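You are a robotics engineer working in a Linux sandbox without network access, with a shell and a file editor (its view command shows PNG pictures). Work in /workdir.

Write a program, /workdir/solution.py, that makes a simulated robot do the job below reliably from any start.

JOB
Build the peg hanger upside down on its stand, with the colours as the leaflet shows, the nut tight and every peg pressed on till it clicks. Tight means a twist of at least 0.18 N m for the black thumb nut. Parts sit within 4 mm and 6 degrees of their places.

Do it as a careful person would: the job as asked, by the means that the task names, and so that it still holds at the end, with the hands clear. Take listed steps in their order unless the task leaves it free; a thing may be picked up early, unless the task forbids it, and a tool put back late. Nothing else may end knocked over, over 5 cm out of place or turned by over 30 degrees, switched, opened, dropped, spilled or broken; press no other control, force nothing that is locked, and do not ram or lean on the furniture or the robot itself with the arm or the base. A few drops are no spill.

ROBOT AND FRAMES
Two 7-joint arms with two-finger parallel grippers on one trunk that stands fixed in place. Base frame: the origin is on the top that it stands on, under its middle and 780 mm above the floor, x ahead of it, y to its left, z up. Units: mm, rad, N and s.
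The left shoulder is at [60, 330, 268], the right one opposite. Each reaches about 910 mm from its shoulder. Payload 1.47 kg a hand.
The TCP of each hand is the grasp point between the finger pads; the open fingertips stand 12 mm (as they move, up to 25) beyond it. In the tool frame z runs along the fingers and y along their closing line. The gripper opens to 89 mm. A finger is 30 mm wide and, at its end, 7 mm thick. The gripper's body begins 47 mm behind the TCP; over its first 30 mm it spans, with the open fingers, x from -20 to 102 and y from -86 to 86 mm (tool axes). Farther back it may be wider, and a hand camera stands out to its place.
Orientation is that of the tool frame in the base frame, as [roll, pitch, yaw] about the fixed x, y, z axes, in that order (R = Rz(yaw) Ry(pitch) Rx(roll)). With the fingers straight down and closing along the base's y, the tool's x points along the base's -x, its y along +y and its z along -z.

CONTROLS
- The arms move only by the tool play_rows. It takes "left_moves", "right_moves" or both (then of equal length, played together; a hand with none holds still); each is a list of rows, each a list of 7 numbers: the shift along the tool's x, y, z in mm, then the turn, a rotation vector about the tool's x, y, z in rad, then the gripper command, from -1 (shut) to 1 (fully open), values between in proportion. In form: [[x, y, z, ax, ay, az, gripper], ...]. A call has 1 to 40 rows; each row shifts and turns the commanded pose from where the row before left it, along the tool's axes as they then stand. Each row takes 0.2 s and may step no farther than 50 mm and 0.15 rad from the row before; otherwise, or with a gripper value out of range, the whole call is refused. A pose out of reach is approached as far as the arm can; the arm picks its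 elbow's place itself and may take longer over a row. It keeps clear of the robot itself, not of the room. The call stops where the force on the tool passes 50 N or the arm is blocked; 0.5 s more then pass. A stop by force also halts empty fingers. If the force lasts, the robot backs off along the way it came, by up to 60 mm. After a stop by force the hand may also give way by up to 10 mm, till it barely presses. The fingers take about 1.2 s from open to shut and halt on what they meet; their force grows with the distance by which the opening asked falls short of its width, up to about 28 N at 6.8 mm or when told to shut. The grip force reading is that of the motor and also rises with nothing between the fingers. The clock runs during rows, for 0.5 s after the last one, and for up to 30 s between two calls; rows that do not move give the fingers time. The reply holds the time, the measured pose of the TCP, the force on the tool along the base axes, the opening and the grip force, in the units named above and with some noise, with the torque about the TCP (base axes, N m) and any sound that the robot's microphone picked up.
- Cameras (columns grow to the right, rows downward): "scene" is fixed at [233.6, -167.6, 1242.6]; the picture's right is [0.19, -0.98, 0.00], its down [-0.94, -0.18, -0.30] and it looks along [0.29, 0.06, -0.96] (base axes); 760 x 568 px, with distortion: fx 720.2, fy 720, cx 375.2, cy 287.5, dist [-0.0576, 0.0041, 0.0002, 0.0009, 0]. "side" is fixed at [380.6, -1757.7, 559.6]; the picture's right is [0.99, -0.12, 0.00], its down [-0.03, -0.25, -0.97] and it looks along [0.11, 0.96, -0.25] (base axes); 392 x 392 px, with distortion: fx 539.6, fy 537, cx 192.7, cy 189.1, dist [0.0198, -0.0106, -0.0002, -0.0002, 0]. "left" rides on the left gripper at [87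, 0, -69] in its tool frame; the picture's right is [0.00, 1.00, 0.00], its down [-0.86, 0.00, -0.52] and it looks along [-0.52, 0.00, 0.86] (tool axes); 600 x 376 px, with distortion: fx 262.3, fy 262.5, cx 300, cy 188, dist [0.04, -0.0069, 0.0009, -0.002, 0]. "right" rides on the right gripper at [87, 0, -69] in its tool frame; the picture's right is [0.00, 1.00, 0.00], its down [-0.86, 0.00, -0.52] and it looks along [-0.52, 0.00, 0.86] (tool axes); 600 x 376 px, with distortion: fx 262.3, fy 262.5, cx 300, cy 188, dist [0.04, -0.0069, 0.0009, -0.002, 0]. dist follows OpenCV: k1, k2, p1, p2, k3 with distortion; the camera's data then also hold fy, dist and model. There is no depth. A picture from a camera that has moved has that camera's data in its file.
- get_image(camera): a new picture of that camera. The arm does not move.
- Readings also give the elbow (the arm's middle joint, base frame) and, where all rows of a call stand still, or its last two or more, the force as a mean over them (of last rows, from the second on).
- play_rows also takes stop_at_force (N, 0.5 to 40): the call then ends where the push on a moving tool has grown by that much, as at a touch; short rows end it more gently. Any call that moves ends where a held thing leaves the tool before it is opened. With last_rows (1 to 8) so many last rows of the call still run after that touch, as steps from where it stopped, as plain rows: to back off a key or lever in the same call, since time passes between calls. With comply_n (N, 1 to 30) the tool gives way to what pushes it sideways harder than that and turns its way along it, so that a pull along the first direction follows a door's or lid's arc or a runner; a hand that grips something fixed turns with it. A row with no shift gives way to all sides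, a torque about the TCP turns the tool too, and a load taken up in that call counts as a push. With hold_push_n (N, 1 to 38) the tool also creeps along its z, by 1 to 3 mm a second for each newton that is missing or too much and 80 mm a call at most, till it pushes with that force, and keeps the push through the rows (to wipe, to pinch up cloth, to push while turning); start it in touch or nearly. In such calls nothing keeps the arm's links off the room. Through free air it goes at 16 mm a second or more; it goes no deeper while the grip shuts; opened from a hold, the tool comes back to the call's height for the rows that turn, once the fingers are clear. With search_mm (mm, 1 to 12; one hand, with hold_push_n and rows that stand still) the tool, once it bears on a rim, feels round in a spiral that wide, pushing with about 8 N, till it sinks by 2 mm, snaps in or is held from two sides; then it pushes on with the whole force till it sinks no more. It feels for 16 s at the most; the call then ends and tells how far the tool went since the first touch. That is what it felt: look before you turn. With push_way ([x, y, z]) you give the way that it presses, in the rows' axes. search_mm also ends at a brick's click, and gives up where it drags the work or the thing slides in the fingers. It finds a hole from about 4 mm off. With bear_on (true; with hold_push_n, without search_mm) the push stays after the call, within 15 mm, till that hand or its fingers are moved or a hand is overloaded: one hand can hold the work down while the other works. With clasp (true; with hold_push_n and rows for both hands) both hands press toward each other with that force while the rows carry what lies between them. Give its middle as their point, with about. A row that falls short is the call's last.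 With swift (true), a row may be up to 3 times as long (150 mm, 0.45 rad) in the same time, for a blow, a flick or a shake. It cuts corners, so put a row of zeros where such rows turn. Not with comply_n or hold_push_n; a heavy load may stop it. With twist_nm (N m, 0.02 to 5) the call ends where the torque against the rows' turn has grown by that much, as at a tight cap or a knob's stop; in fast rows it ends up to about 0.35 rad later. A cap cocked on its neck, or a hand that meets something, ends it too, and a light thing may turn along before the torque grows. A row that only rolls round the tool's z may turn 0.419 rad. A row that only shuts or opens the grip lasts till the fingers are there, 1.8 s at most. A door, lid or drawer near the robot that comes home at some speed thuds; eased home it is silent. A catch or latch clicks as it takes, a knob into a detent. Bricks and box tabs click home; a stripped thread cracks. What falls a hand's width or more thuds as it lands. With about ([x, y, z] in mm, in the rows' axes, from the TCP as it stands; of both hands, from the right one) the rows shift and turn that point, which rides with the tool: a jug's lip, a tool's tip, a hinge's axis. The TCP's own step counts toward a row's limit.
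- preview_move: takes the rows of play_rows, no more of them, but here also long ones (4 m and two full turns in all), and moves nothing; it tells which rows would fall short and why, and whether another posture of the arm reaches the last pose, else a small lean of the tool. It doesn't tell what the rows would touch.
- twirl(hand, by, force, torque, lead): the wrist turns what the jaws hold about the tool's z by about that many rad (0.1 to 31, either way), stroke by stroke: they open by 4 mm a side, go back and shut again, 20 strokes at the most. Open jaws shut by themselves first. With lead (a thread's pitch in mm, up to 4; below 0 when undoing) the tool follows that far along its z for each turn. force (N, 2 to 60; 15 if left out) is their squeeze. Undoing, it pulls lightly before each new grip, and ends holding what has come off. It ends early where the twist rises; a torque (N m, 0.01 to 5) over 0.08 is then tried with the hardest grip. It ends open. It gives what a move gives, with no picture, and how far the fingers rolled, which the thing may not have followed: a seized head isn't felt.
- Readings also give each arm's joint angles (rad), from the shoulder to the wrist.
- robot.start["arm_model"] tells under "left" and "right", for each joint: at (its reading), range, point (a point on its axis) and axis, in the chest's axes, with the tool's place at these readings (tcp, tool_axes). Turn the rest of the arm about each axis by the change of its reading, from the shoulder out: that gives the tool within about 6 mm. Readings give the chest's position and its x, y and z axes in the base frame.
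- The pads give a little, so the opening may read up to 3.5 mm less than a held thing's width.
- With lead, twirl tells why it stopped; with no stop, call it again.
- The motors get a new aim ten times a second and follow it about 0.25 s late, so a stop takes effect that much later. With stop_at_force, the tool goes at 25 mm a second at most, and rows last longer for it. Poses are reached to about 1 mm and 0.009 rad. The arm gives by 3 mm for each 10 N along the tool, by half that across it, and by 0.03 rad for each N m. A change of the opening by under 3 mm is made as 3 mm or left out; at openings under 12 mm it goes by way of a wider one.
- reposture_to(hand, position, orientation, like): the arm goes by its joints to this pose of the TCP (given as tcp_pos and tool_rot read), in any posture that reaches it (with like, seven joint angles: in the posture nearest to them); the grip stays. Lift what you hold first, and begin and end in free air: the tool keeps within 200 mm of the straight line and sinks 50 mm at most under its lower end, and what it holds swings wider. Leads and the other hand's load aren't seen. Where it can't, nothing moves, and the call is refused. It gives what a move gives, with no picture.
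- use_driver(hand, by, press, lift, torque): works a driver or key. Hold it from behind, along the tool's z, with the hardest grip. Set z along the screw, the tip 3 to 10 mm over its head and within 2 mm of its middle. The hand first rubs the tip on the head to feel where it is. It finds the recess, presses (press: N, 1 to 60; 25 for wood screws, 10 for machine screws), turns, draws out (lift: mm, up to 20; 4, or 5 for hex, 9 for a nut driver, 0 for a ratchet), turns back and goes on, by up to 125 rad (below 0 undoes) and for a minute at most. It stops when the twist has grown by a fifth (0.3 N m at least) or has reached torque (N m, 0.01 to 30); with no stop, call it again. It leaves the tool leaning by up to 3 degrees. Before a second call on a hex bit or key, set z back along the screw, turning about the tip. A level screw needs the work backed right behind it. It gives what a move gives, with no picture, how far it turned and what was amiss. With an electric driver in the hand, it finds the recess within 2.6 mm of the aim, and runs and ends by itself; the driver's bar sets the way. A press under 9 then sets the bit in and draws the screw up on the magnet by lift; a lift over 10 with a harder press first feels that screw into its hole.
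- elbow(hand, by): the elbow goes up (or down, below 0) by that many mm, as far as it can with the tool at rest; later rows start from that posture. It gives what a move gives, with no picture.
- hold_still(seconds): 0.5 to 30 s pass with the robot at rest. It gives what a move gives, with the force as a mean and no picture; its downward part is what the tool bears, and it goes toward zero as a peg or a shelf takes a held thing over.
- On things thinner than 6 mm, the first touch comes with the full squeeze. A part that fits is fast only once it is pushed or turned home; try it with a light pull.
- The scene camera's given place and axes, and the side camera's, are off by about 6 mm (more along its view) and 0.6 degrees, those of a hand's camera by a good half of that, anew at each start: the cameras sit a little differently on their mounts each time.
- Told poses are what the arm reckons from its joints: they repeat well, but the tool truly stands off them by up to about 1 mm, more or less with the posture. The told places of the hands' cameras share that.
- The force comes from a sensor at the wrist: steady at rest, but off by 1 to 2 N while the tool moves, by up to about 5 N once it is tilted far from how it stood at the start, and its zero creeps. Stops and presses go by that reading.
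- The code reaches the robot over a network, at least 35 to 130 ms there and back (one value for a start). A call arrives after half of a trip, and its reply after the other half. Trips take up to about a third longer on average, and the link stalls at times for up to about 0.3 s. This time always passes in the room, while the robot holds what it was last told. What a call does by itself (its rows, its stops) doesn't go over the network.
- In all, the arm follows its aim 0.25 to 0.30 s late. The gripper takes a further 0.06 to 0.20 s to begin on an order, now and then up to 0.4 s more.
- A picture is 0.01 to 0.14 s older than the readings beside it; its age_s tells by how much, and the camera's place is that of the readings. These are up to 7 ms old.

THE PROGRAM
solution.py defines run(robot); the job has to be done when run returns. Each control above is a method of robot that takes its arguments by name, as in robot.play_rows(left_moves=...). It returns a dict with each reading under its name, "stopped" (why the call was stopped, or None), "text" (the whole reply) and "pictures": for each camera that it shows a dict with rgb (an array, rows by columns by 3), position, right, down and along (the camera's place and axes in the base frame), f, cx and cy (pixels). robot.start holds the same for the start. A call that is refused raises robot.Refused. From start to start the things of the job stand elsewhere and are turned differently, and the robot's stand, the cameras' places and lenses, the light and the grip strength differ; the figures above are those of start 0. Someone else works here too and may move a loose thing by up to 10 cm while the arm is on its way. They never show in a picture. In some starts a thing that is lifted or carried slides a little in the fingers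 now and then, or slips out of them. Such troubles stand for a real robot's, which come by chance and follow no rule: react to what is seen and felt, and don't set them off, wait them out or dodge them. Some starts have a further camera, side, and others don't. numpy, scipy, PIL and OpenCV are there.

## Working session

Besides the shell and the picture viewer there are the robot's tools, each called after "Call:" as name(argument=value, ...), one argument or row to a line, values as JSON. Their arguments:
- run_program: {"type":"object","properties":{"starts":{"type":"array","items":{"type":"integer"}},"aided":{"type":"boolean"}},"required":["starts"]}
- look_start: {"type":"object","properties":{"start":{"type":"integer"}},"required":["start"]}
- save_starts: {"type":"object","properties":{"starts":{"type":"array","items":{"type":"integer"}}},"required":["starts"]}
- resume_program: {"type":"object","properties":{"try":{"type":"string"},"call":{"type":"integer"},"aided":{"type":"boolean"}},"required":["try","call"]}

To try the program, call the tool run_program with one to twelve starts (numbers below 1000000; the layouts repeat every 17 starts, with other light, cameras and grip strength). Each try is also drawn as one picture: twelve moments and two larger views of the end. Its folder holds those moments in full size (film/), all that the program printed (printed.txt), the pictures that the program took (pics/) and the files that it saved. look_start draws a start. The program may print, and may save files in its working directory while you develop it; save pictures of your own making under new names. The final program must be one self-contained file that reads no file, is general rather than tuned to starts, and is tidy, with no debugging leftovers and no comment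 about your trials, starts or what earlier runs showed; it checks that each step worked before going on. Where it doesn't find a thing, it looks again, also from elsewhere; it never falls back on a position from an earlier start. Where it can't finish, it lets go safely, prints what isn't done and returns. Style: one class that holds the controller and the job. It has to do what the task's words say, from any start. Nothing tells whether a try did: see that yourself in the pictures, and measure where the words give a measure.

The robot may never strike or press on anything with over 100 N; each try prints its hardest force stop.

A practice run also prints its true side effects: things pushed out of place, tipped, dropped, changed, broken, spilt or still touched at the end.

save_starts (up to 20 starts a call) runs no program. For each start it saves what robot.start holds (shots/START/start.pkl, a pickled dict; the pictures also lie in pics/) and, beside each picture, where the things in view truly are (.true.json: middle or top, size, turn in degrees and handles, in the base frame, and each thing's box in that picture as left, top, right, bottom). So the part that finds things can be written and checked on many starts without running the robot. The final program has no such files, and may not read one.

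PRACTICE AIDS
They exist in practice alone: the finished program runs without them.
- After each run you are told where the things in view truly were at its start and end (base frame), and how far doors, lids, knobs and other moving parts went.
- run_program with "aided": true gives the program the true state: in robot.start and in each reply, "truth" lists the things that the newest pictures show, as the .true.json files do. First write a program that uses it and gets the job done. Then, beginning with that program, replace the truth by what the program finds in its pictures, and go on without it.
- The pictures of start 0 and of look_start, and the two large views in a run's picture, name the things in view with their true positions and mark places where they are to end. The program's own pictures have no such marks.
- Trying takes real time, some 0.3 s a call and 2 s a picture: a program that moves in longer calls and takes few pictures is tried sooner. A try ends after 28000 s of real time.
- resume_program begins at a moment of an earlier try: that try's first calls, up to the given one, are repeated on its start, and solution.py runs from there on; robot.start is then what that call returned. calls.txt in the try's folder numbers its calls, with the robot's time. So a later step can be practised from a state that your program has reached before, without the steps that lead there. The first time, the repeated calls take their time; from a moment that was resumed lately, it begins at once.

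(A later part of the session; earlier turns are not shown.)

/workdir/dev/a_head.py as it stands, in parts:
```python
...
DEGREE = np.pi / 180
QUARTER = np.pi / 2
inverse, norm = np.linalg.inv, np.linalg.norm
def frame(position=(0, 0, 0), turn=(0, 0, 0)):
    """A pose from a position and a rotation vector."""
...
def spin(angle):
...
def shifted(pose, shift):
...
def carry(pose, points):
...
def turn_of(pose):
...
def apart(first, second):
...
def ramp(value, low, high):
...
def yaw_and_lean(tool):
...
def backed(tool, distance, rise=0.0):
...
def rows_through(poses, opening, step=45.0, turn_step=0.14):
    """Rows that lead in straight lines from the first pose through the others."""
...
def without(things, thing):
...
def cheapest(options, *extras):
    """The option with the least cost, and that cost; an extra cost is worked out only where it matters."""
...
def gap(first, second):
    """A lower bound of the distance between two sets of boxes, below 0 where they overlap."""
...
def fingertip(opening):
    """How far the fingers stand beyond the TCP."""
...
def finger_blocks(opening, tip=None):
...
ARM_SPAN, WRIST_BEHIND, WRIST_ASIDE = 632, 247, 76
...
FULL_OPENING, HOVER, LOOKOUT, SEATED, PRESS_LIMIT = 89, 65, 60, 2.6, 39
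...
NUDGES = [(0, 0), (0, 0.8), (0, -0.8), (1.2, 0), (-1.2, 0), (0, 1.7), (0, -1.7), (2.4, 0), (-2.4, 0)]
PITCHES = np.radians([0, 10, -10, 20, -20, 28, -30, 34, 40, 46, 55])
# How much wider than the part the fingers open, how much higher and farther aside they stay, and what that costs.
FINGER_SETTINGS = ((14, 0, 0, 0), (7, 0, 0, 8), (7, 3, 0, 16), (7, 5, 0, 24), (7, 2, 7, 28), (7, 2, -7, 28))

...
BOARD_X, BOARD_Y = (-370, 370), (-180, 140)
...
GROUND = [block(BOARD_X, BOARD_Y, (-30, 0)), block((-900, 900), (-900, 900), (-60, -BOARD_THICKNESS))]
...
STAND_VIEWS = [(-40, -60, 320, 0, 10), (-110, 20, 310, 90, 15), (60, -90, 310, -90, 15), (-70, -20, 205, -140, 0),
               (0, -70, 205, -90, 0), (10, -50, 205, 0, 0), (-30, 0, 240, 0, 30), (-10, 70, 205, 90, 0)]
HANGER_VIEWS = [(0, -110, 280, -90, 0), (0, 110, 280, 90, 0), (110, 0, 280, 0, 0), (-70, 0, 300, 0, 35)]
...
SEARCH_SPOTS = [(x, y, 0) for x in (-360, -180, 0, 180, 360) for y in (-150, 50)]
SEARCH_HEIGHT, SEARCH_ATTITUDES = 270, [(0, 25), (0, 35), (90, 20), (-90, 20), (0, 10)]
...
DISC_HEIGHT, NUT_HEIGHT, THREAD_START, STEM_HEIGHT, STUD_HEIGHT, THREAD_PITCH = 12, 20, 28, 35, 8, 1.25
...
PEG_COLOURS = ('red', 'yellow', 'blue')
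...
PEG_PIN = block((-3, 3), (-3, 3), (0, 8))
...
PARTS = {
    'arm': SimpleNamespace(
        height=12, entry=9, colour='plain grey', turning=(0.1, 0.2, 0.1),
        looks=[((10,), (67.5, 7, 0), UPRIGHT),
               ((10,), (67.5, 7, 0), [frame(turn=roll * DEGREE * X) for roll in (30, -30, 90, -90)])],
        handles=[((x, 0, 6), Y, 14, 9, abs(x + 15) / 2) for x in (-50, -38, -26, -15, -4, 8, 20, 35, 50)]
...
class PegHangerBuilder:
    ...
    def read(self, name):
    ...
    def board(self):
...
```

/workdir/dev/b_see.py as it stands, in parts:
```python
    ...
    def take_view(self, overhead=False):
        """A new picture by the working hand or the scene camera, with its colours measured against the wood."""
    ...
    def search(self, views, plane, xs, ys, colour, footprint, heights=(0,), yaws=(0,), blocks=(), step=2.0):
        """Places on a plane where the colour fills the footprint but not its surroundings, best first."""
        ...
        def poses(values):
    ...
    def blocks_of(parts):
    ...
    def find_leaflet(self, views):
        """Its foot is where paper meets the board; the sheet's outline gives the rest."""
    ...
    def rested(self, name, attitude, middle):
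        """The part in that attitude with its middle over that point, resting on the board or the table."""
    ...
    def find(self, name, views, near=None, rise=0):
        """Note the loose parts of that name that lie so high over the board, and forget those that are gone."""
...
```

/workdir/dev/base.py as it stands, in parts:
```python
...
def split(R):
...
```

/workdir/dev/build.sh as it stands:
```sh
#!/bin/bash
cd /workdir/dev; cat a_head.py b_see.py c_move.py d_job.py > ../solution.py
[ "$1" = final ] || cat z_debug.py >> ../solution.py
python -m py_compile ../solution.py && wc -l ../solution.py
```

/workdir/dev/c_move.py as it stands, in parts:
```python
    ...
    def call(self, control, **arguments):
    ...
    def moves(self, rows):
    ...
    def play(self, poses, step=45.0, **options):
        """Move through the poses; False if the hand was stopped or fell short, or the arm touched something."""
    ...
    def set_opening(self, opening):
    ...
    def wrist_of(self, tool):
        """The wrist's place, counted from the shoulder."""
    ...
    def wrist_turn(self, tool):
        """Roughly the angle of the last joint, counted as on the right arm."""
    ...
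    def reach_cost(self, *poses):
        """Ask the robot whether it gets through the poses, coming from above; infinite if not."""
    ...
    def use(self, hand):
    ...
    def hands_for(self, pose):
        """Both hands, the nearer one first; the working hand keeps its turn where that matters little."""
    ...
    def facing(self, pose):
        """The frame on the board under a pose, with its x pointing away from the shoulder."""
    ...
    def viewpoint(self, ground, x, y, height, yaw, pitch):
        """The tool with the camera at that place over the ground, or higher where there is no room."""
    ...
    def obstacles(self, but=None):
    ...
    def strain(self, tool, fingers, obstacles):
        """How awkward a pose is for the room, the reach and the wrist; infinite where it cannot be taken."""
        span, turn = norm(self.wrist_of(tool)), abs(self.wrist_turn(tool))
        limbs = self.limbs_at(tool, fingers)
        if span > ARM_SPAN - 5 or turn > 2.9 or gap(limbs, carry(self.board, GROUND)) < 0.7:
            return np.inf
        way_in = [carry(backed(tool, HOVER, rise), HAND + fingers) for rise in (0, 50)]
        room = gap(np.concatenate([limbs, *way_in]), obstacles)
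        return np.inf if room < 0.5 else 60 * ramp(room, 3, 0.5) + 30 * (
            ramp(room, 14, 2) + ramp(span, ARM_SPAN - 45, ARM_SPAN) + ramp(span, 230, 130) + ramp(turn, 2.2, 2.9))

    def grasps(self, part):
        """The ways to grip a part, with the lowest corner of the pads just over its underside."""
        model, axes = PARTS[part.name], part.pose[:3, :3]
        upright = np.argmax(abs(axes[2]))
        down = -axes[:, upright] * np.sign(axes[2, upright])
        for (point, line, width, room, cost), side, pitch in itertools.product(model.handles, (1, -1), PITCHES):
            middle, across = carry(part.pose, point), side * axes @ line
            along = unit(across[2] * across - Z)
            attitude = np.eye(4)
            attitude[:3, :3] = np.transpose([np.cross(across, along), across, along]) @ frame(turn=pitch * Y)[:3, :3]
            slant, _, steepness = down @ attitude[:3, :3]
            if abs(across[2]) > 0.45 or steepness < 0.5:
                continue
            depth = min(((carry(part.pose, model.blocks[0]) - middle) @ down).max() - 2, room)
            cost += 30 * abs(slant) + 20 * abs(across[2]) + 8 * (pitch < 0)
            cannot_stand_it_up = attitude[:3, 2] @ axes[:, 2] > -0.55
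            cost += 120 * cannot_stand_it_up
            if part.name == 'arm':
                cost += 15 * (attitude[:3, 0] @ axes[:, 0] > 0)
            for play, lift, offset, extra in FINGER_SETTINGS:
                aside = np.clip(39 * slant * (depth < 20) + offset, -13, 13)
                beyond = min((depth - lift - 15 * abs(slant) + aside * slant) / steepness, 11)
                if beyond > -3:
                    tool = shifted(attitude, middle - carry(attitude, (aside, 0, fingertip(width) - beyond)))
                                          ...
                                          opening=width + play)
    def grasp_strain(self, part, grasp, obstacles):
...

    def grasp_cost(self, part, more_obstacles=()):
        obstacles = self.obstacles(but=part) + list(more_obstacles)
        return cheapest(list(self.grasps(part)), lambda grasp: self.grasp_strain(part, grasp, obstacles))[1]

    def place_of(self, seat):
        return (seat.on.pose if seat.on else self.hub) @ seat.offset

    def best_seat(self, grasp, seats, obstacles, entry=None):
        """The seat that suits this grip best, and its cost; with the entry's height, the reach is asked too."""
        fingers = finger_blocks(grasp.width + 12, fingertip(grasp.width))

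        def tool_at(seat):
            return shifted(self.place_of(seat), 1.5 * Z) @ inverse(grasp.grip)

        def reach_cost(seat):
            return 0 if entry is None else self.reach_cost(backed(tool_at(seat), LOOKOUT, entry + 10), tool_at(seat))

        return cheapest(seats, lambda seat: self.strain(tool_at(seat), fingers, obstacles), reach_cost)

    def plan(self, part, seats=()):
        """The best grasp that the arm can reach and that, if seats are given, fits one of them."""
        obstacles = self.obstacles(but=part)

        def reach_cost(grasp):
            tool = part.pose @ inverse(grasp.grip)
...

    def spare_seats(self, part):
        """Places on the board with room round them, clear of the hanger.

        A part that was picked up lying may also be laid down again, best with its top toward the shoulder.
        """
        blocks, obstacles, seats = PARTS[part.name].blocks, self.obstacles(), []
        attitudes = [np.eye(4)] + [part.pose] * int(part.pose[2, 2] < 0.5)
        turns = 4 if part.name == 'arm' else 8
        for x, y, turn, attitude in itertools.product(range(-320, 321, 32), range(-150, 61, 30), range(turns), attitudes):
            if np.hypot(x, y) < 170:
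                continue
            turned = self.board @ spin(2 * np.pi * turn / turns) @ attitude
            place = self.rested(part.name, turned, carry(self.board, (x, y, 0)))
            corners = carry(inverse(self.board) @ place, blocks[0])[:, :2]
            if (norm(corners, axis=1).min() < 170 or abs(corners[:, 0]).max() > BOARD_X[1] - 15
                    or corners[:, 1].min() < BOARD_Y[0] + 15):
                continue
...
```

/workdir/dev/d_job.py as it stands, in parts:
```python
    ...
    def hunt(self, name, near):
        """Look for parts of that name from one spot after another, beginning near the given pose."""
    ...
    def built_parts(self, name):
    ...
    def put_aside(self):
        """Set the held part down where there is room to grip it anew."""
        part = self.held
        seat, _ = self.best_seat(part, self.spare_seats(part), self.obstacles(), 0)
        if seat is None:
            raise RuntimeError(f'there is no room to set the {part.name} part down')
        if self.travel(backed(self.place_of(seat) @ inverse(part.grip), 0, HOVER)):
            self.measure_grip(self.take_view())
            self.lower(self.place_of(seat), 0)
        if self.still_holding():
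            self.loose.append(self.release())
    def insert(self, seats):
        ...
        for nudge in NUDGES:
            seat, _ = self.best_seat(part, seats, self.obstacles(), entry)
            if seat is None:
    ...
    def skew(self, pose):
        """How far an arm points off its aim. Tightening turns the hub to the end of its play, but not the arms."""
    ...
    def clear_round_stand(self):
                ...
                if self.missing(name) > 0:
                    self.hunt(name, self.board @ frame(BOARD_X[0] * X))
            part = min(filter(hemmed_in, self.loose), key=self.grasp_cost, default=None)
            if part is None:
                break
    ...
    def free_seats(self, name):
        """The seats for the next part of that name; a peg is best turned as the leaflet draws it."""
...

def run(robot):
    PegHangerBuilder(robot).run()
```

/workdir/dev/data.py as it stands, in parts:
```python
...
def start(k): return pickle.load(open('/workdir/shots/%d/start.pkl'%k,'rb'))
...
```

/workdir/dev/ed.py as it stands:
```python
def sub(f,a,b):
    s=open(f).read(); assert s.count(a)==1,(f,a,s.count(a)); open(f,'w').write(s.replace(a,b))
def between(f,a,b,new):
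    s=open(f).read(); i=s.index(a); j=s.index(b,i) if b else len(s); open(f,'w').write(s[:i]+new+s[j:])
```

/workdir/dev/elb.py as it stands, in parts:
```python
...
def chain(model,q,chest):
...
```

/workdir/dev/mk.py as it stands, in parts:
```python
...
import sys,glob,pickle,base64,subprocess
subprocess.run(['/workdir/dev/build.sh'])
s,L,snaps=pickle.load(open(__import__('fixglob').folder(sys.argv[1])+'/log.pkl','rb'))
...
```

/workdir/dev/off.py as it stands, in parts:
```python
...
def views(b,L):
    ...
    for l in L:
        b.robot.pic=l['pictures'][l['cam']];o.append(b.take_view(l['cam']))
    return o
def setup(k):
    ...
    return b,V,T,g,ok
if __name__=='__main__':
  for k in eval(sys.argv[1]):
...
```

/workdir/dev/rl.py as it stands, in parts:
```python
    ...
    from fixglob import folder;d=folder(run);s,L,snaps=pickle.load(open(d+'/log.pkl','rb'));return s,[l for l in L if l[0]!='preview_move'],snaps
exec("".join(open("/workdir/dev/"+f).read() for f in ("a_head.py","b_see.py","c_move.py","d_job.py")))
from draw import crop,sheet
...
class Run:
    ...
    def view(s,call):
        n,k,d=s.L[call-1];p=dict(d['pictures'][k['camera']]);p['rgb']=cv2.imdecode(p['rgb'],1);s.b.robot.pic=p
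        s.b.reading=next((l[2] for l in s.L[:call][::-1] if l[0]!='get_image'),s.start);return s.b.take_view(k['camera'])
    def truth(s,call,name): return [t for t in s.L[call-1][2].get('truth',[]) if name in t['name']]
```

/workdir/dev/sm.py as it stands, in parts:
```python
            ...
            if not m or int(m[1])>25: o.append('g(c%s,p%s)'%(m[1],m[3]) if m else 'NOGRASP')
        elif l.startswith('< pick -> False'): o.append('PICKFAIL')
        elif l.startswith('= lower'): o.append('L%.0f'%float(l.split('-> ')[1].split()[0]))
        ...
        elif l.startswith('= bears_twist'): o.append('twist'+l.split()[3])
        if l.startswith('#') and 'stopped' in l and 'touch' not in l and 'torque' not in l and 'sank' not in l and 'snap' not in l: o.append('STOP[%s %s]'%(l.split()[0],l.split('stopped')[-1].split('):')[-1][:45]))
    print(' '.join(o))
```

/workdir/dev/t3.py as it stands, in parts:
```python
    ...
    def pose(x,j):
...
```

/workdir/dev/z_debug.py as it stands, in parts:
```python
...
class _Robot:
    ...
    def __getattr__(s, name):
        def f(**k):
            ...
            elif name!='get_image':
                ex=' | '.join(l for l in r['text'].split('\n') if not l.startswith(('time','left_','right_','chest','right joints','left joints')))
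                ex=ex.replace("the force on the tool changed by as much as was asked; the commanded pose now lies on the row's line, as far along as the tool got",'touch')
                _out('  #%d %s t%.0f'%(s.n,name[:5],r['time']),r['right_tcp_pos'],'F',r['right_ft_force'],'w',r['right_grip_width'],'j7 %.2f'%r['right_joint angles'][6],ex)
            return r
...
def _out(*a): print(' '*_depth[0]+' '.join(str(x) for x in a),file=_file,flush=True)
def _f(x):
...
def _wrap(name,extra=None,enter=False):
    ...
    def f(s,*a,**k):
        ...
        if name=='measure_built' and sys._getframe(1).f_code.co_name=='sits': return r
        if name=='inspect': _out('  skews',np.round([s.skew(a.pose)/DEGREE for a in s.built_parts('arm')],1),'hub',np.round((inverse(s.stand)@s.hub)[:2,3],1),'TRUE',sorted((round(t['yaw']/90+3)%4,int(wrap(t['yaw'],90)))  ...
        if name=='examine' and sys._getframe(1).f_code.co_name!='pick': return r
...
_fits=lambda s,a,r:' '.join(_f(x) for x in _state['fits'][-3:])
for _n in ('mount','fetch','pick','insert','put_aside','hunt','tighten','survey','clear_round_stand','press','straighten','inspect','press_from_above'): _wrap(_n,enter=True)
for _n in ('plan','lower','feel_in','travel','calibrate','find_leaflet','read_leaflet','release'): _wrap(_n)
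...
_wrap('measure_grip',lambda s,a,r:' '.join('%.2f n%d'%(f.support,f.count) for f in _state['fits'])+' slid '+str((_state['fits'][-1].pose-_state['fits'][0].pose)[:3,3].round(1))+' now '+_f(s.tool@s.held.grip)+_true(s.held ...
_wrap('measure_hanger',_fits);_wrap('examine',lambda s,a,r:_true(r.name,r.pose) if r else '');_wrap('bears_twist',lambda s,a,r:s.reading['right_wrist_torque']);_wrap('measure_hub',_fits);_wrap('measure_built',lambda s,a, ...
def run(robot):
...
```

```bash
cd /workdir/dev; python - <<'E'
from ed import *
sub('d_job.py','''                    self.hunt(name, self.board @ frame(BOARD_X[0] * X))
''','''                    self.hunt(name, self.board @ frame(BOARD_X[0] * X))
            self.use(self.right)
''')
f='z_debug.py'
sub(f,"""r['right_tcp_pos'],'F',r['right_ft_force'],'w',r['right_grip_width'],'j7 %.2f'%r['right_joint angles'][6],ex)""","""h[0],r[h+'_tcp_pos'],'F',r[h+'_ft_force'],'w',r[h+'_grip_width'],'j5 %.1f j7 %.2f'%(r[h+'_joint angles'][4],r[h+'_joint angles'][6]),ex)""")
sub(f,"""                ex=' | '.join(""","""                h=_state['b'].hand.name
                ex=' | '.join(""")
sub(f,"s.reading['right_wrist_torque']","s.read('wrist_torque')")
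sub(f,"'press_from_above'): _wrap","'press_from_above','match_hands','park','ease_arm'): _wrap")
sub(f,"if name=='inspect': _out('  skews',np.round([s.skew(a.pose)/DEGREE for a in s.built_parts('arm')],1),'hub'","if name=='match_hands': _out('  offset',s.left.offset[:3,3],turn_of(s.left.offset)/DEGREE,'at stand',(inverse(s.left.offset)@s.stand-s.stand)[:3,3],'mount',s.left.mount_error[:3,3],turn_of(s.left.mount_error)/DEGREE)\n        if name=='inspect': _out('  skews',np.round([s.skew(a.pose)/DEGREE for a in s.built_parts('arm')],1),'stray %.1f'%max(map(s.stray,s.built_parts('arm'))),'hub'")
sub(f,'''def run(robot):
''','''def _loud(name):
    g=getattr(PegHangerBuilder,name)
    def f(s):
        try: return g(s)
        except RuntimeError: raise
        except Exception: print(traceback.format_exc()[-700:]); raise
    setattr(PegHangerBuilder,name,f)
_loud('build');_loud('withdraw')
def run(robot):
''')
sub('rl.py',"return s.b.take_view(k['camera'])","s.b.hand=s.b.left if k['camera']=='left' else s.b.right;return s.b.take_view(k['camera']=='scene')")
open('y_inject.py','w').write('''

# ---- development only: drops on purpose ----
_P={'arm':0.08,'disc':0.15,'nut':0.15,'red':0.4,'yellow':0.3,'blue':0.3}; _rng=[]; _doom={}
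_close_on=PegHangerBuilder.close_on
def _co(s,part,grasp):
    if not _rng: _rng.append(np.random.default_rng(int(abs(sum(s.robot.start['left_tcp_pos'])*10))+_SEED))
    ok=_close_on(s,part,grasp); _doom.clear()
    if ok and not any(part is p for p in s.built) and _rng[0].random()<_P[part.name]/(1+2*getattr(s,'drops',0)/3):
        _doom['at']=['lift','cross','cross'][_rng[0].integers(3)]
    return ok
PegHangerBuilder.close_on=_co
_play=PegHangerBuilder.play
def _pl(s,poses,step=45.0,**o):
    caller=sys._getframe(1).f_code.co_name
    if s.held and _doom.get('at')==caller and step>5:
        _doom.clear(); s.drops=getattr(s,'drops',0)+1
        if caller=='lift': poses=[shifted(s.aim,(poses[0]-s.aim)[:3,3]*_rng[0].uniform(0.2,1))]
        else: poses=poses[:1+int(len(poses)*_rng[0].uniform(0,0.9))]
        _play(s,poses,step)
        rows=rows_through([s.aim,shifted(s.aim,_rng[0].normal(0,8,3)*(1,1,0))],s.held.width+10,3)
        s.call('play_rows',**s.moves(rows)); s.aim=s.tool
        s.play([backed(s.aim,0,30)]); s.set_opening(0); s.aim=s.tool
        _out('DROP',s.held.name,caller,_f(s.tool)); return False
    return _play(s,poses,step,**o)
PegHangerBuilder.play=_pl
''')
open('build.sh','w').write('''#!/bin/bash
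cd /workdir/dev; cat a_head.py b_see.py c_move.py d_job.py > ../solution.py
[ "$1" = final ] || cat z_debug.py >> ../solution.py
[ "$1" = inject ] && { echo "_SEED=${2:-0}"; cat y_inject.py; } >> ../solution.py
python -m py_compile ../solution.py && wc -l ../solution.py
''')
sub('off.py',"b.robot.pic=l['pictures'][l['cam']];o.append(b.take_view(l['cam']))","b.robot.pic=l['pictures'][l['cam']];b.hand=b.left if l['cam']=='left' else b.right;o.append(b.take_view(l['cam'] in('scene','side')));b.hand=b.right")
E
./build.sh; cat > t8.py <<'E'
from off import *
b,V,T,g,ok=setup(3);b.find_leaflet(V[:11]);b.robot.preview_move=lambda **k:{'text':''}
for n in PARTS: b.find(n,V[:11])
def show(t): y,l=yaw_and_lean(t);return '(%.0f,%.0f,%.0f y%.0f p%.0f span%.0f turn%.1f)'%(*t[:3,3],y/DEGREE,l[1]/DEGREE,norm(b.wrist_of(t)),b.wrist_turn(t))
if __name__=='__main__':
  for h in (b.right,b.left):
    b.hand=h;print(h.name)
    for p in STAND_VIEWS+HANGER_VIEWS:
        t=b.viewpoint(b.facing(b.stand),*p);print(' ',p,show(t),'raised %.0f'%((t@h.camera)[2,3]-b.board[2,3]-p[2]))
    o=[]
    for s in SEARCH_SPOTS:
        sp=b.board@frame(s);opts=[SimpleNamespace(cost=i,tool=b.viewpoint(b.facing(sp),0,0,SEARCH_HEIGHT,*a)) for i,a in enumerate(SEARCH_ATTITUDES)]
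        best,c=cheapest(opts,lambda o:b.strain(o.tool,[],b.obstacles()));o.append((s[:2],best and best.cost,round(min(c,999))))
    print(o)
    for p in b.loose:
        if p.name in PEG_COLOURS:
            g=b.plan(p);print('  ',p.name,p.pose[:2,3].round(),g and show(p.pose@inverse(g.grip)),'%.0f'%b.grasp_cost(p))
E
python t8.py
```

```text
1546 ../solution.py
right
  (-40, -60, 320, 0, 10) (431,-150,246 y34 p10 span361 turn-0.1) raised 0
  (-110, 20, 310, 90, 15) (425,-137,230 y124 p15 span404 turn-1.7) raised 0
  (60, -90, 310, -90, 15) (554,-24,230 y-56 p15 span544 turn1.5) raised 0
  (-70, -20, 205, -140, 0) (467,-10,175 y-106 p0 span468 turn2.5) raised 30
  (0, -70, 205, -90, 0) (481,-24,145 y-56 p0 span462 turn1.6) raised 0
  (10, -50, 205, 0, 0) (455,-122,145 y34 p0 span391 turn-0.1) raised 0
  (-30, 0, 240, 0, 30) (432,-77,146 y34 p30 span267 turn0.0) raised 0
  (-10, 70, 205, 90, 0) (491,-57,145 y124 p0 span452 turn-1.6) raised 0
  (0, -110, 280, -90, 0) (504,-57,220 y-56 p0 span487 turn1.5) raised 0
  (0, 110, 280, 90, 0) (477,-18,220 y124 p0 span487 turn-1.5) raised 0
  (110, 0, 280, 0, 0) (510,-24,220 y34 p0 span509 turn0.0) raised 0
  (-70, 0, 300, 0, 35) (407,-94,203 y34 p35 span235 turn0.0) raised 0
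[((-360, -150), 2, 2), ((-360, 50), 2, 7), ((-180, -150), 2, 2), ((-180, 50), 2, 2), ((0, -150), 0, 0), ((0, 50), 0, 0), ((180, -150), 0, 0), ((180, 50), 0, 0), ((360, -150), None, 999), ((360, 50), None, 999)]
   red [676. 215.] (670,208,66 y55 p40 span603 turn-0.2) 30
   yellow [689.  32.] (685,28,68 y43 p20 span567 turn-0.2) 10
   yellow [640.  81.] (638,80,69 y44 p10 span592 turn-0.1) 8
   yellow [731.  74.] (726,68,67 y44 p34 span579 turn-0.2) 17
   yellow [774. 116.] (768,109,66 y44 p40 span622 turn-0.2) 42
   blue [682. 123.] (677,118,68 y47 p28 span582 turn-0.2) 14
   blue [590. 131.] (589,129,69 y48 p10 span584 turn-0.1) 5
   blue [633. 173.] (629,168,67 y47 p28 span574 turn-0.1) 14
   blue [725. 166.] (718,159,66 y44 p40 span607 turn-0.1) 33
left
  (-40, -60, 320, 0, 10) (365,-9,245 y-41 p10 span397 turn-0.1) raised 0
  (-110, 20, 310, 90, 15) (377,-1,229 y49 p15 span443 turn-1.7) raised 0
  (60, -90, 310, -90, 15) (521,-94,229 y-131 p15 span586 turn1.5) raised 0
  (-70, -20, 205, -140, 0) (512,-8,174 y179 p0 span512 turn2.5) raised 30
  (0, -70, 205, -90, 0) (502,-24,144 y-131 p0 span505 turn1.6) raised 0
  (10, -50, 205, 0, 0) (399,-25,144 y-41 p0 span433 turn-0.1) raised 0
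  (-30, 0, 240, 0, 30) (437,8,190 y-41 p30 span321 turn-0.0) raised 45
  (-10, 70, 205, 90, 0) (472,-44,144 y49 p0 span496 turn-1.6) raised 0
  (0, -110, 280, -90, 0) (476,-55,219 y-131 p0 span529 turn1.5) raised 0
  (0, 110, 280, 90, 0) (505,-20,219 y49 p0 span529 turn-1.5) raised 0
  (110, 0, 280, 0, 0) (508,-52,219 y-41 p0 span550 turn-0.0) raised 0
  (-70, 0, 300, 0, 35) (413,28,202 y-41 p35 span276 turn-0.0) raised 0
[((-360, -150), 0, 0), ((-360, 50), 0, 0), ((-180, -150), 0, 0), ((-180, 50), 0, 0), ((0, -150), 0, 0), ((0, 50), 0, 0), ((180, -150), 0, 0), ((180, 50), 0, 0), ((360, -150), 1, 3), ((360, 50), 0, 0)]
   red [676. 215.] (676,215,69 y-125 p0 span552 turn2.0) 0
   yellow [689.  32.] (685,28,68 y43 p20 span593 turn-1.2) 14
   yellow [640.  81.] (640,81,69 y-136 p0 span557 turn2.0) 0
   yellow [731.  74.] (725,67,66 y44 p40 span590 turn-1.1) 21
   yellow [774. 116.] (768,109,66 y44 p40 span605 turn-1.1) 31
   blue [682. 123.] (682,123,69 y-133 p0 span581 turn2.0) 0
   blue [590. 131.] (590,131,69 y-132 p-0 span493 turn1.9) 0
   blue [633. 173.] (633,173,69 y-133 p0 span520 turn2.0) 0
   blue [725. 166.] (723,164,69 y44 p10 span587 turn-1.0) 5
```

```bash
cd /workdir/dev; ./build.sh; grep -n "def " c_move.py d_job.py | wc -l; ls ../runs | tail -3; cat > t9.py <<'E'
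from t8 import *
# planning for lying pegs with the hanger partly built
rng=np.random.default_rng(0)
def part(name,pose,seat=None): return SimpleNamespace(name=name,pose=pose,seat=seat,score=1,views=[])
b.loose=[p for p in b.loose if p.name in PEG_COLOURS];b.pins=[carry(p.pose,PEG_PIN) for p in b.loose]
for name,count in (('arm',4),('disc',1),('nut',1),('red',1),('yellow',4),('blue',2)):
    for _ in range(count):
        s=b.free_seats(name)[0]
        if name=='nut': s.offset=frame(NUT_HEIGHT*Z,-QUARTER/2*Z)
        b.built.append(part(name,b.place_of(s),s))
        q=[p for p in b.loose if p.name==name]
        if q: b.loose=without(b.loose,q[0])
b.loose=b.loose[:1];b.reading=dict(b.reading)
stat={}
for i in range(int(sys.argv[1])):
    x,y=rng.uniform(-100,380),rng.uniform(-170,110)
    p=part('blue',b.rested('blue',spin(rng.uniform(0,6.3))@frame(turn=QUARTER*Y)@spin(QUARTER),carry(b.board,(x,y,0))))
    if gap(b.blocks_of([p]),b.obstacles())<0: continue
    t0=time.time();chain=[];b.hand=b.left
    for step in range(4):
        b.loose.append(p);seats=b.free_seats('blue')
        for h in b.hands_for(p.pose):
            b.hand=h;g=b.plan(p,seats);direct=bool(g);g=g or b.plan(p)
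            if g: break
        b.loose=without(b.loose,p)
        if not g: chain.append('NONE');break
        t=p.pose@inverse(g.grip);chain.append('%s p%.0f w%.0f'%(h.name[0],yaw_and_lean(t)[1][1]/DEGREE,g.width))
        if direct: chain.append('seat');break
        p.grip,p.width=g.grip,g.width
        b.reading[h.name+'_tcp_pos']=t[:3,3];b.aim=t
        s,c=b.best_seat(p,b.spare_seats(p),b.obstacles())
        if s is None: chain.append('NOSPOT');break
        p.pose=b.place_of(s);chain.append(('up' if p.pose[2,2]>.9 else 'lie')+str(carry(inverse(b.board),p.pose[:3,3])[:2].round().tolist()))
    stat[len(chain)//2,chain[-1]]=stat.get((len(chain)//2,chain[-1]),0)+1
    if len(chain)!=2 or chain[-1]!='seat': print('(%.0f,%.0f)'%(x,y),*chain,'%.0fs'%(time.time()-t0))
print(stat)
E
python t9.py 40
```

```text
1546 ../solution.py
77
023_start5
023_start6
023_start9
(206,-94) l p28 w14 lie[-286.0, 22.0] r p55 w14 seat 1s
(191,34) l p-10 w14 lie[-324.0, 53.0] r p10 w14 seat 2s
(349,58) l p10 w14 lie[-230.0, -6.0] r p0 w14 seat 2s
(312,-161) l p34 w60 lie[-289.0, 22.0] r p0 w14 seat 1s
(195,-63) l p20 w60 lie[-192.0, -38.0] r p34 w14 seat 2s
(371,22) NONE 0s
(230,-61) l p28 w14 lie[-287.0, 52.0] r p55 w14 seat 2s
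(72,-10) NONE 1s
(-60,63) NONE 2s
(15,75) NONE 2s
(61,-128) r p40 w60 lie[-120.0, -152.0] r p34 w14 seat 2s
(282,-105) l p40 w14 lie[-285.0, 52.0] r p55 w14 seat 1s
(355,-41) l p20 w60 lie[-325.0, 54.0] r p10 w14 seat 1s
(139,-22) l p10 w14 lie[-286.0, 22.0] r p55 w14 seat 1s
(99,36) NONE 2s
(347,-138) l p46 w60 lie[-326.0, 55.0] r p10 w14 seat 1s
(345,101) l p-0 w14 lie[-287.0, 22.0] r p55 w14 seat 2s
(159,-46) l p34 w14 lie[-253.0, 22.0] r p34 w14 seat 2s
(-86,31) NONE 2s
(264,-26) l p10 w14 lie[-253.0, 22.0] r p34 w14 seat 1s
(-68,66) NONE 2s
{(2, 'seat'): 14, (0, 'NONE'): 7, (1, 'seat'): 7}
```

```bash
cd /workdir/dev; python - <<'E'
from ed import *
f='c_move.py'
sub(f,'''        if span > ARM_SPAN - 5 or turn > 2.9 or gap(limbs, carry(self.board, GROUND)) < 0.7:
''','''        if span > ARM_SPAN - 5 or turn > 2.9 or tool[2, 2] > -STEEP or gap(limbs, carry(self.board, GROUND)) < 0.7:
''')
sub(f,"attitude[:3, 2] @ axes[:, 2] > -0.55","attitude[:3, 2] @ axes[:, 2] > -STEEP")
between(f,"    def grasp_cost","    def plan",'''    def grasp_cost(self, part, more_obstacles=()):
        """The cost of the best grasp by the hand whose turn it would be."""
        obstacles = self.obstacles(but=part) + list(more_obstacles)
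        working, self.hand = self.hand, self.hands_for(part.pose)[0]
        _, cost = cheapest(list(self.grasps(part)), lambda grasp: self.grasp_strain(part, grasp, obstacles))
        self.hand = working
        return cost

    def place_of(self, seat):
        return (seat.on.pose if seat.on else self.hub) @ seat.offset

    def tool_on(self, seat, grasp):
        return shifted(self.place_of(seat), 1.5 * Z) @ inverse(grasp.grip)

    def best_seat(self, grasp, seats, obstacles, *extras):
        """The seat that suits this grip best, and its cost."""
        fingers = finger_blocks(grasp.width + 12, fingertip(grasp.width))
        return cheapest(seats, lambda seat: self.strain(self.tool_on(seat, grasp), fingers, obstacles), *extras)

    def seat_reach_cost(self, seat):
        tool = self.tool_on(seat, self.held)
        return self.reach_cost(backed(tool, LOOKOUT, PARTS[self.held.name].entry + 10), tool)

''')
between(f,"    def spare_seats",None,'''    def spare_seats(self, part):
        """Places on the board with room round them, clear of the hanger; a part that lay may be laid down again."""
        corners, obstacles, seats = PARTS[part.name].blocks, self.obstacles(), []
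        attitudes = [np.eye(4)] + [part.pose] * int(part.pose[2, 2] < 0.5)
        turns = np.arange(0, 4, 1 if part.name == 'arm' else 0.5) * QUARTER
        for x, y, turn, attitude in itertools.product(range(-320, 321, 32), range(-150, 61, 30), turns, attitudes):
            place = self.rested(part.name, self.board @ spin(turn) @ attitude, carry(self.board, (x, y, 0)))
            outline = carry(inverse(self.board) @ place, corners[0])[:, :2]
            if (norm(outline, axis=1).min() > 170 and abs(outline[:, 0]).max() < BOARD_X[1] - 15
                    and outline[:, 1].min() > BOARD_Y[0] + 15):
                room = gap(carry(place, corners), obstacles)
                cost = 100 - 2 * room + apart(place, self.tool) / 20 + 300 * (attitude is part.pose)
                if room > 12:
                    seats.append(SimpleNamespace(cost=cost, on=SimpleNamespace(pose=place), offset=np.eye(4)))
        return seats
''')
sub('a_head.py',"PITCHES = np.radians([0, 10, -10, 20, -20, 28, -30, 34, 40, 46, 55])\n","PITCHES = np.radians([0, 10, -10, 20, -20, 28, -30, 34, 40, 46, 55])\nSTEEP = np.cos(57 * DEGREE)\n")
f='d_job.py'
sub(f,"            self.use(self.right)\n            part = min(filter","            part = min(filter")
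sub(f,'''        part = self.held
        seat, _ = self.best_seat(part, self.spare_seats(part), self.obstacles(), 0)
''','''        part = self.held

        def regrip_cost(seat):
            laid = SimpleNamespace(name=part.name, pose=self.place_of(seat))
            return np.inf if laid.pose[2, 2] < 0.5 and self.grasp_cost(laid) > 110 else 0

        seat, _ = self.best_seat(part, self.spare_seats(part), self.obstacles(), regrip_cost, self.seat_reach_cost)
''')
sub(f,"self.best_seat(part, seats, self.obstacles(), entry)","self.best_seat(part, seats, self.obstacles(), self.seat_reach_cost)")
sub('t9.py',"s,c=b.best_seat(p,b.spare_seats(p),b.obstacles())","s,c=b.best_seat(p,b.spare_seats(p),b.obstacles(),lambda s:np.inf if b.place_of(s)[2,2]<.5 and b.grasp_cost(SimpleNamespace(name='blue',pose=b.place_of(s)))>110 else 0)")
E
./build.sh inject; python t9.py 30
```

```text
1573 ../solution.py
(206,-94) l p28 w14 lie[-184.0, -88.0] r p34 w14 seat 1s
(191,34) l p-10 w14 lie[-184.0, 32.0] r p34 w14 seat 1s
(349,58) l p10 w14 lie[-152.0, -90.0] r p34 w14 seat 1s
(312,-161) l p34 w60 lie[-154.0, -115.0] r p34 w14 seat 1s
(195,-63) l p20 w60 lie[-192.0, -68.0] r p34 w14 seat 1s
(371,22) NONE 0s
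(230,-61) l p28 w14 lie[-184.0, -59.0] r p34 w14 seat 1s
(133,79) l p-10 w14 lie[-184.0, 33.0] r p34 w14 seat 1s
(72,-10) NONE 2s
(-60,63) NONE 2s
(15,75) NONE 2s
(61,-128) r p40 w60 lie[-120.0, -152.0] r p34 w14 seat 1s
(282,-105) l p40 w14 lie[-217.0, -34.0] r p34 w14 seat 1s
(94,-114) r p-0 w14 lie[-153.0, -116.0] r p34 w14 seat 1s
(104,4) l p-0 w14 lie[-184.0, -30.0] r p34 w14 seat 1s
(355,-41) l p20 w60 lie[-184.0, -60.0] r p34 w14 seat 1s
(139,-22) l p10 w14 lie[-152.0, -88.0] r p34 w14 seat 1s
(99,36) NONE 2s
(347,-138) l p46 w60 lie[-154.0, -115.0] r p34 w14 seat 1s
{(2, 'seat'): 14, (0, 'NONE'): 5, (1, 'seat'): 1}
```

```bash
cd /workdir/dev; python - <<'E'
from ed import *
sub('c_move.py','''        return np.inf if room < 0.5 else 60 * ramp(room, 3, 0.5) + 30 * (
            ramp(room, 14, 2) + ramp(span, ARM_SPAN - 45, ARM_SPAN) + ramp(span, 230, 130) + ramp(turn, 2.2, 2.9))
''','''        return np.inf if room < 0.5 else 60 * ramp(room, 3, 0.5) + 30 * (
            ramp(room, 14, 2) + ramp(span, ARM_SPAN - 45, ARM_SPAN) + ramp(span, 230, 130) + ramp(turn, 2.2, 2.9)
            + ramp(-tool[2, 2], 0.7, STEEP))
''')
sub('sm.py',"""        elif l.startswith('< pick -> False')""","""        elif l.startswith('DROP'): o.append('DROP:'+l.split()[2])
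        elif l.startswith('> park'): o.append('~')
        elif l.startswith('> ease'): o.append('EASE')
        elif l.startswith('offset'): o.append(re.search(r'at stand \\[.*?\\]',l)[0])
        elif l.startswith('< pick -> False')""")
sub('sm.py',"sk=re.sub(r'\\s+',' ',re.search(r'\\[.*?\\]',l)[0])","sk=re.sub(r'\\s+',' ',re.search(r'\\[.*?\\] stray \\S+ hub \\[.*?\\]',l)[0]).replace('stray ','').replace(' hub ','')")
sub('sm.py',"        if l.startswith('#') and 'stopped'","        if 'leant' in l or 'out of reach' in l: o.append('BAD[%s %s]'%(l.split()[0],l[-60:]))\n        if l.startswith('#') and 'stopped'")
E
python t9.py 12; ./build.sh inject
```

```text
(206,-94) l p28 w14 lie[-184.0, -88.0] r p46 w14 seat 1s
(191,34) l p-10 w14 lie[-184.0, 32.0] r p46 w14 seat 1s
(349,58) l p10 w14 lie[-152.0, -90.0] r p46 w14 seat 1s
(312,-161) l p34 w60 lie[-154.0, -115.0] r p46 w14 seat 1s
(195,-63) l p20 w60 lie[-192.0, -68.0] r p40 w14 seat 1s
(371,22) NONE 0s
(230,-61) l p28 w14 lie[-184.0, -59.0] r p46 w14 seat 1s
{(2, 'seat'): 6, (0, 'NONE'): 1}
1574 ../solution.py
```

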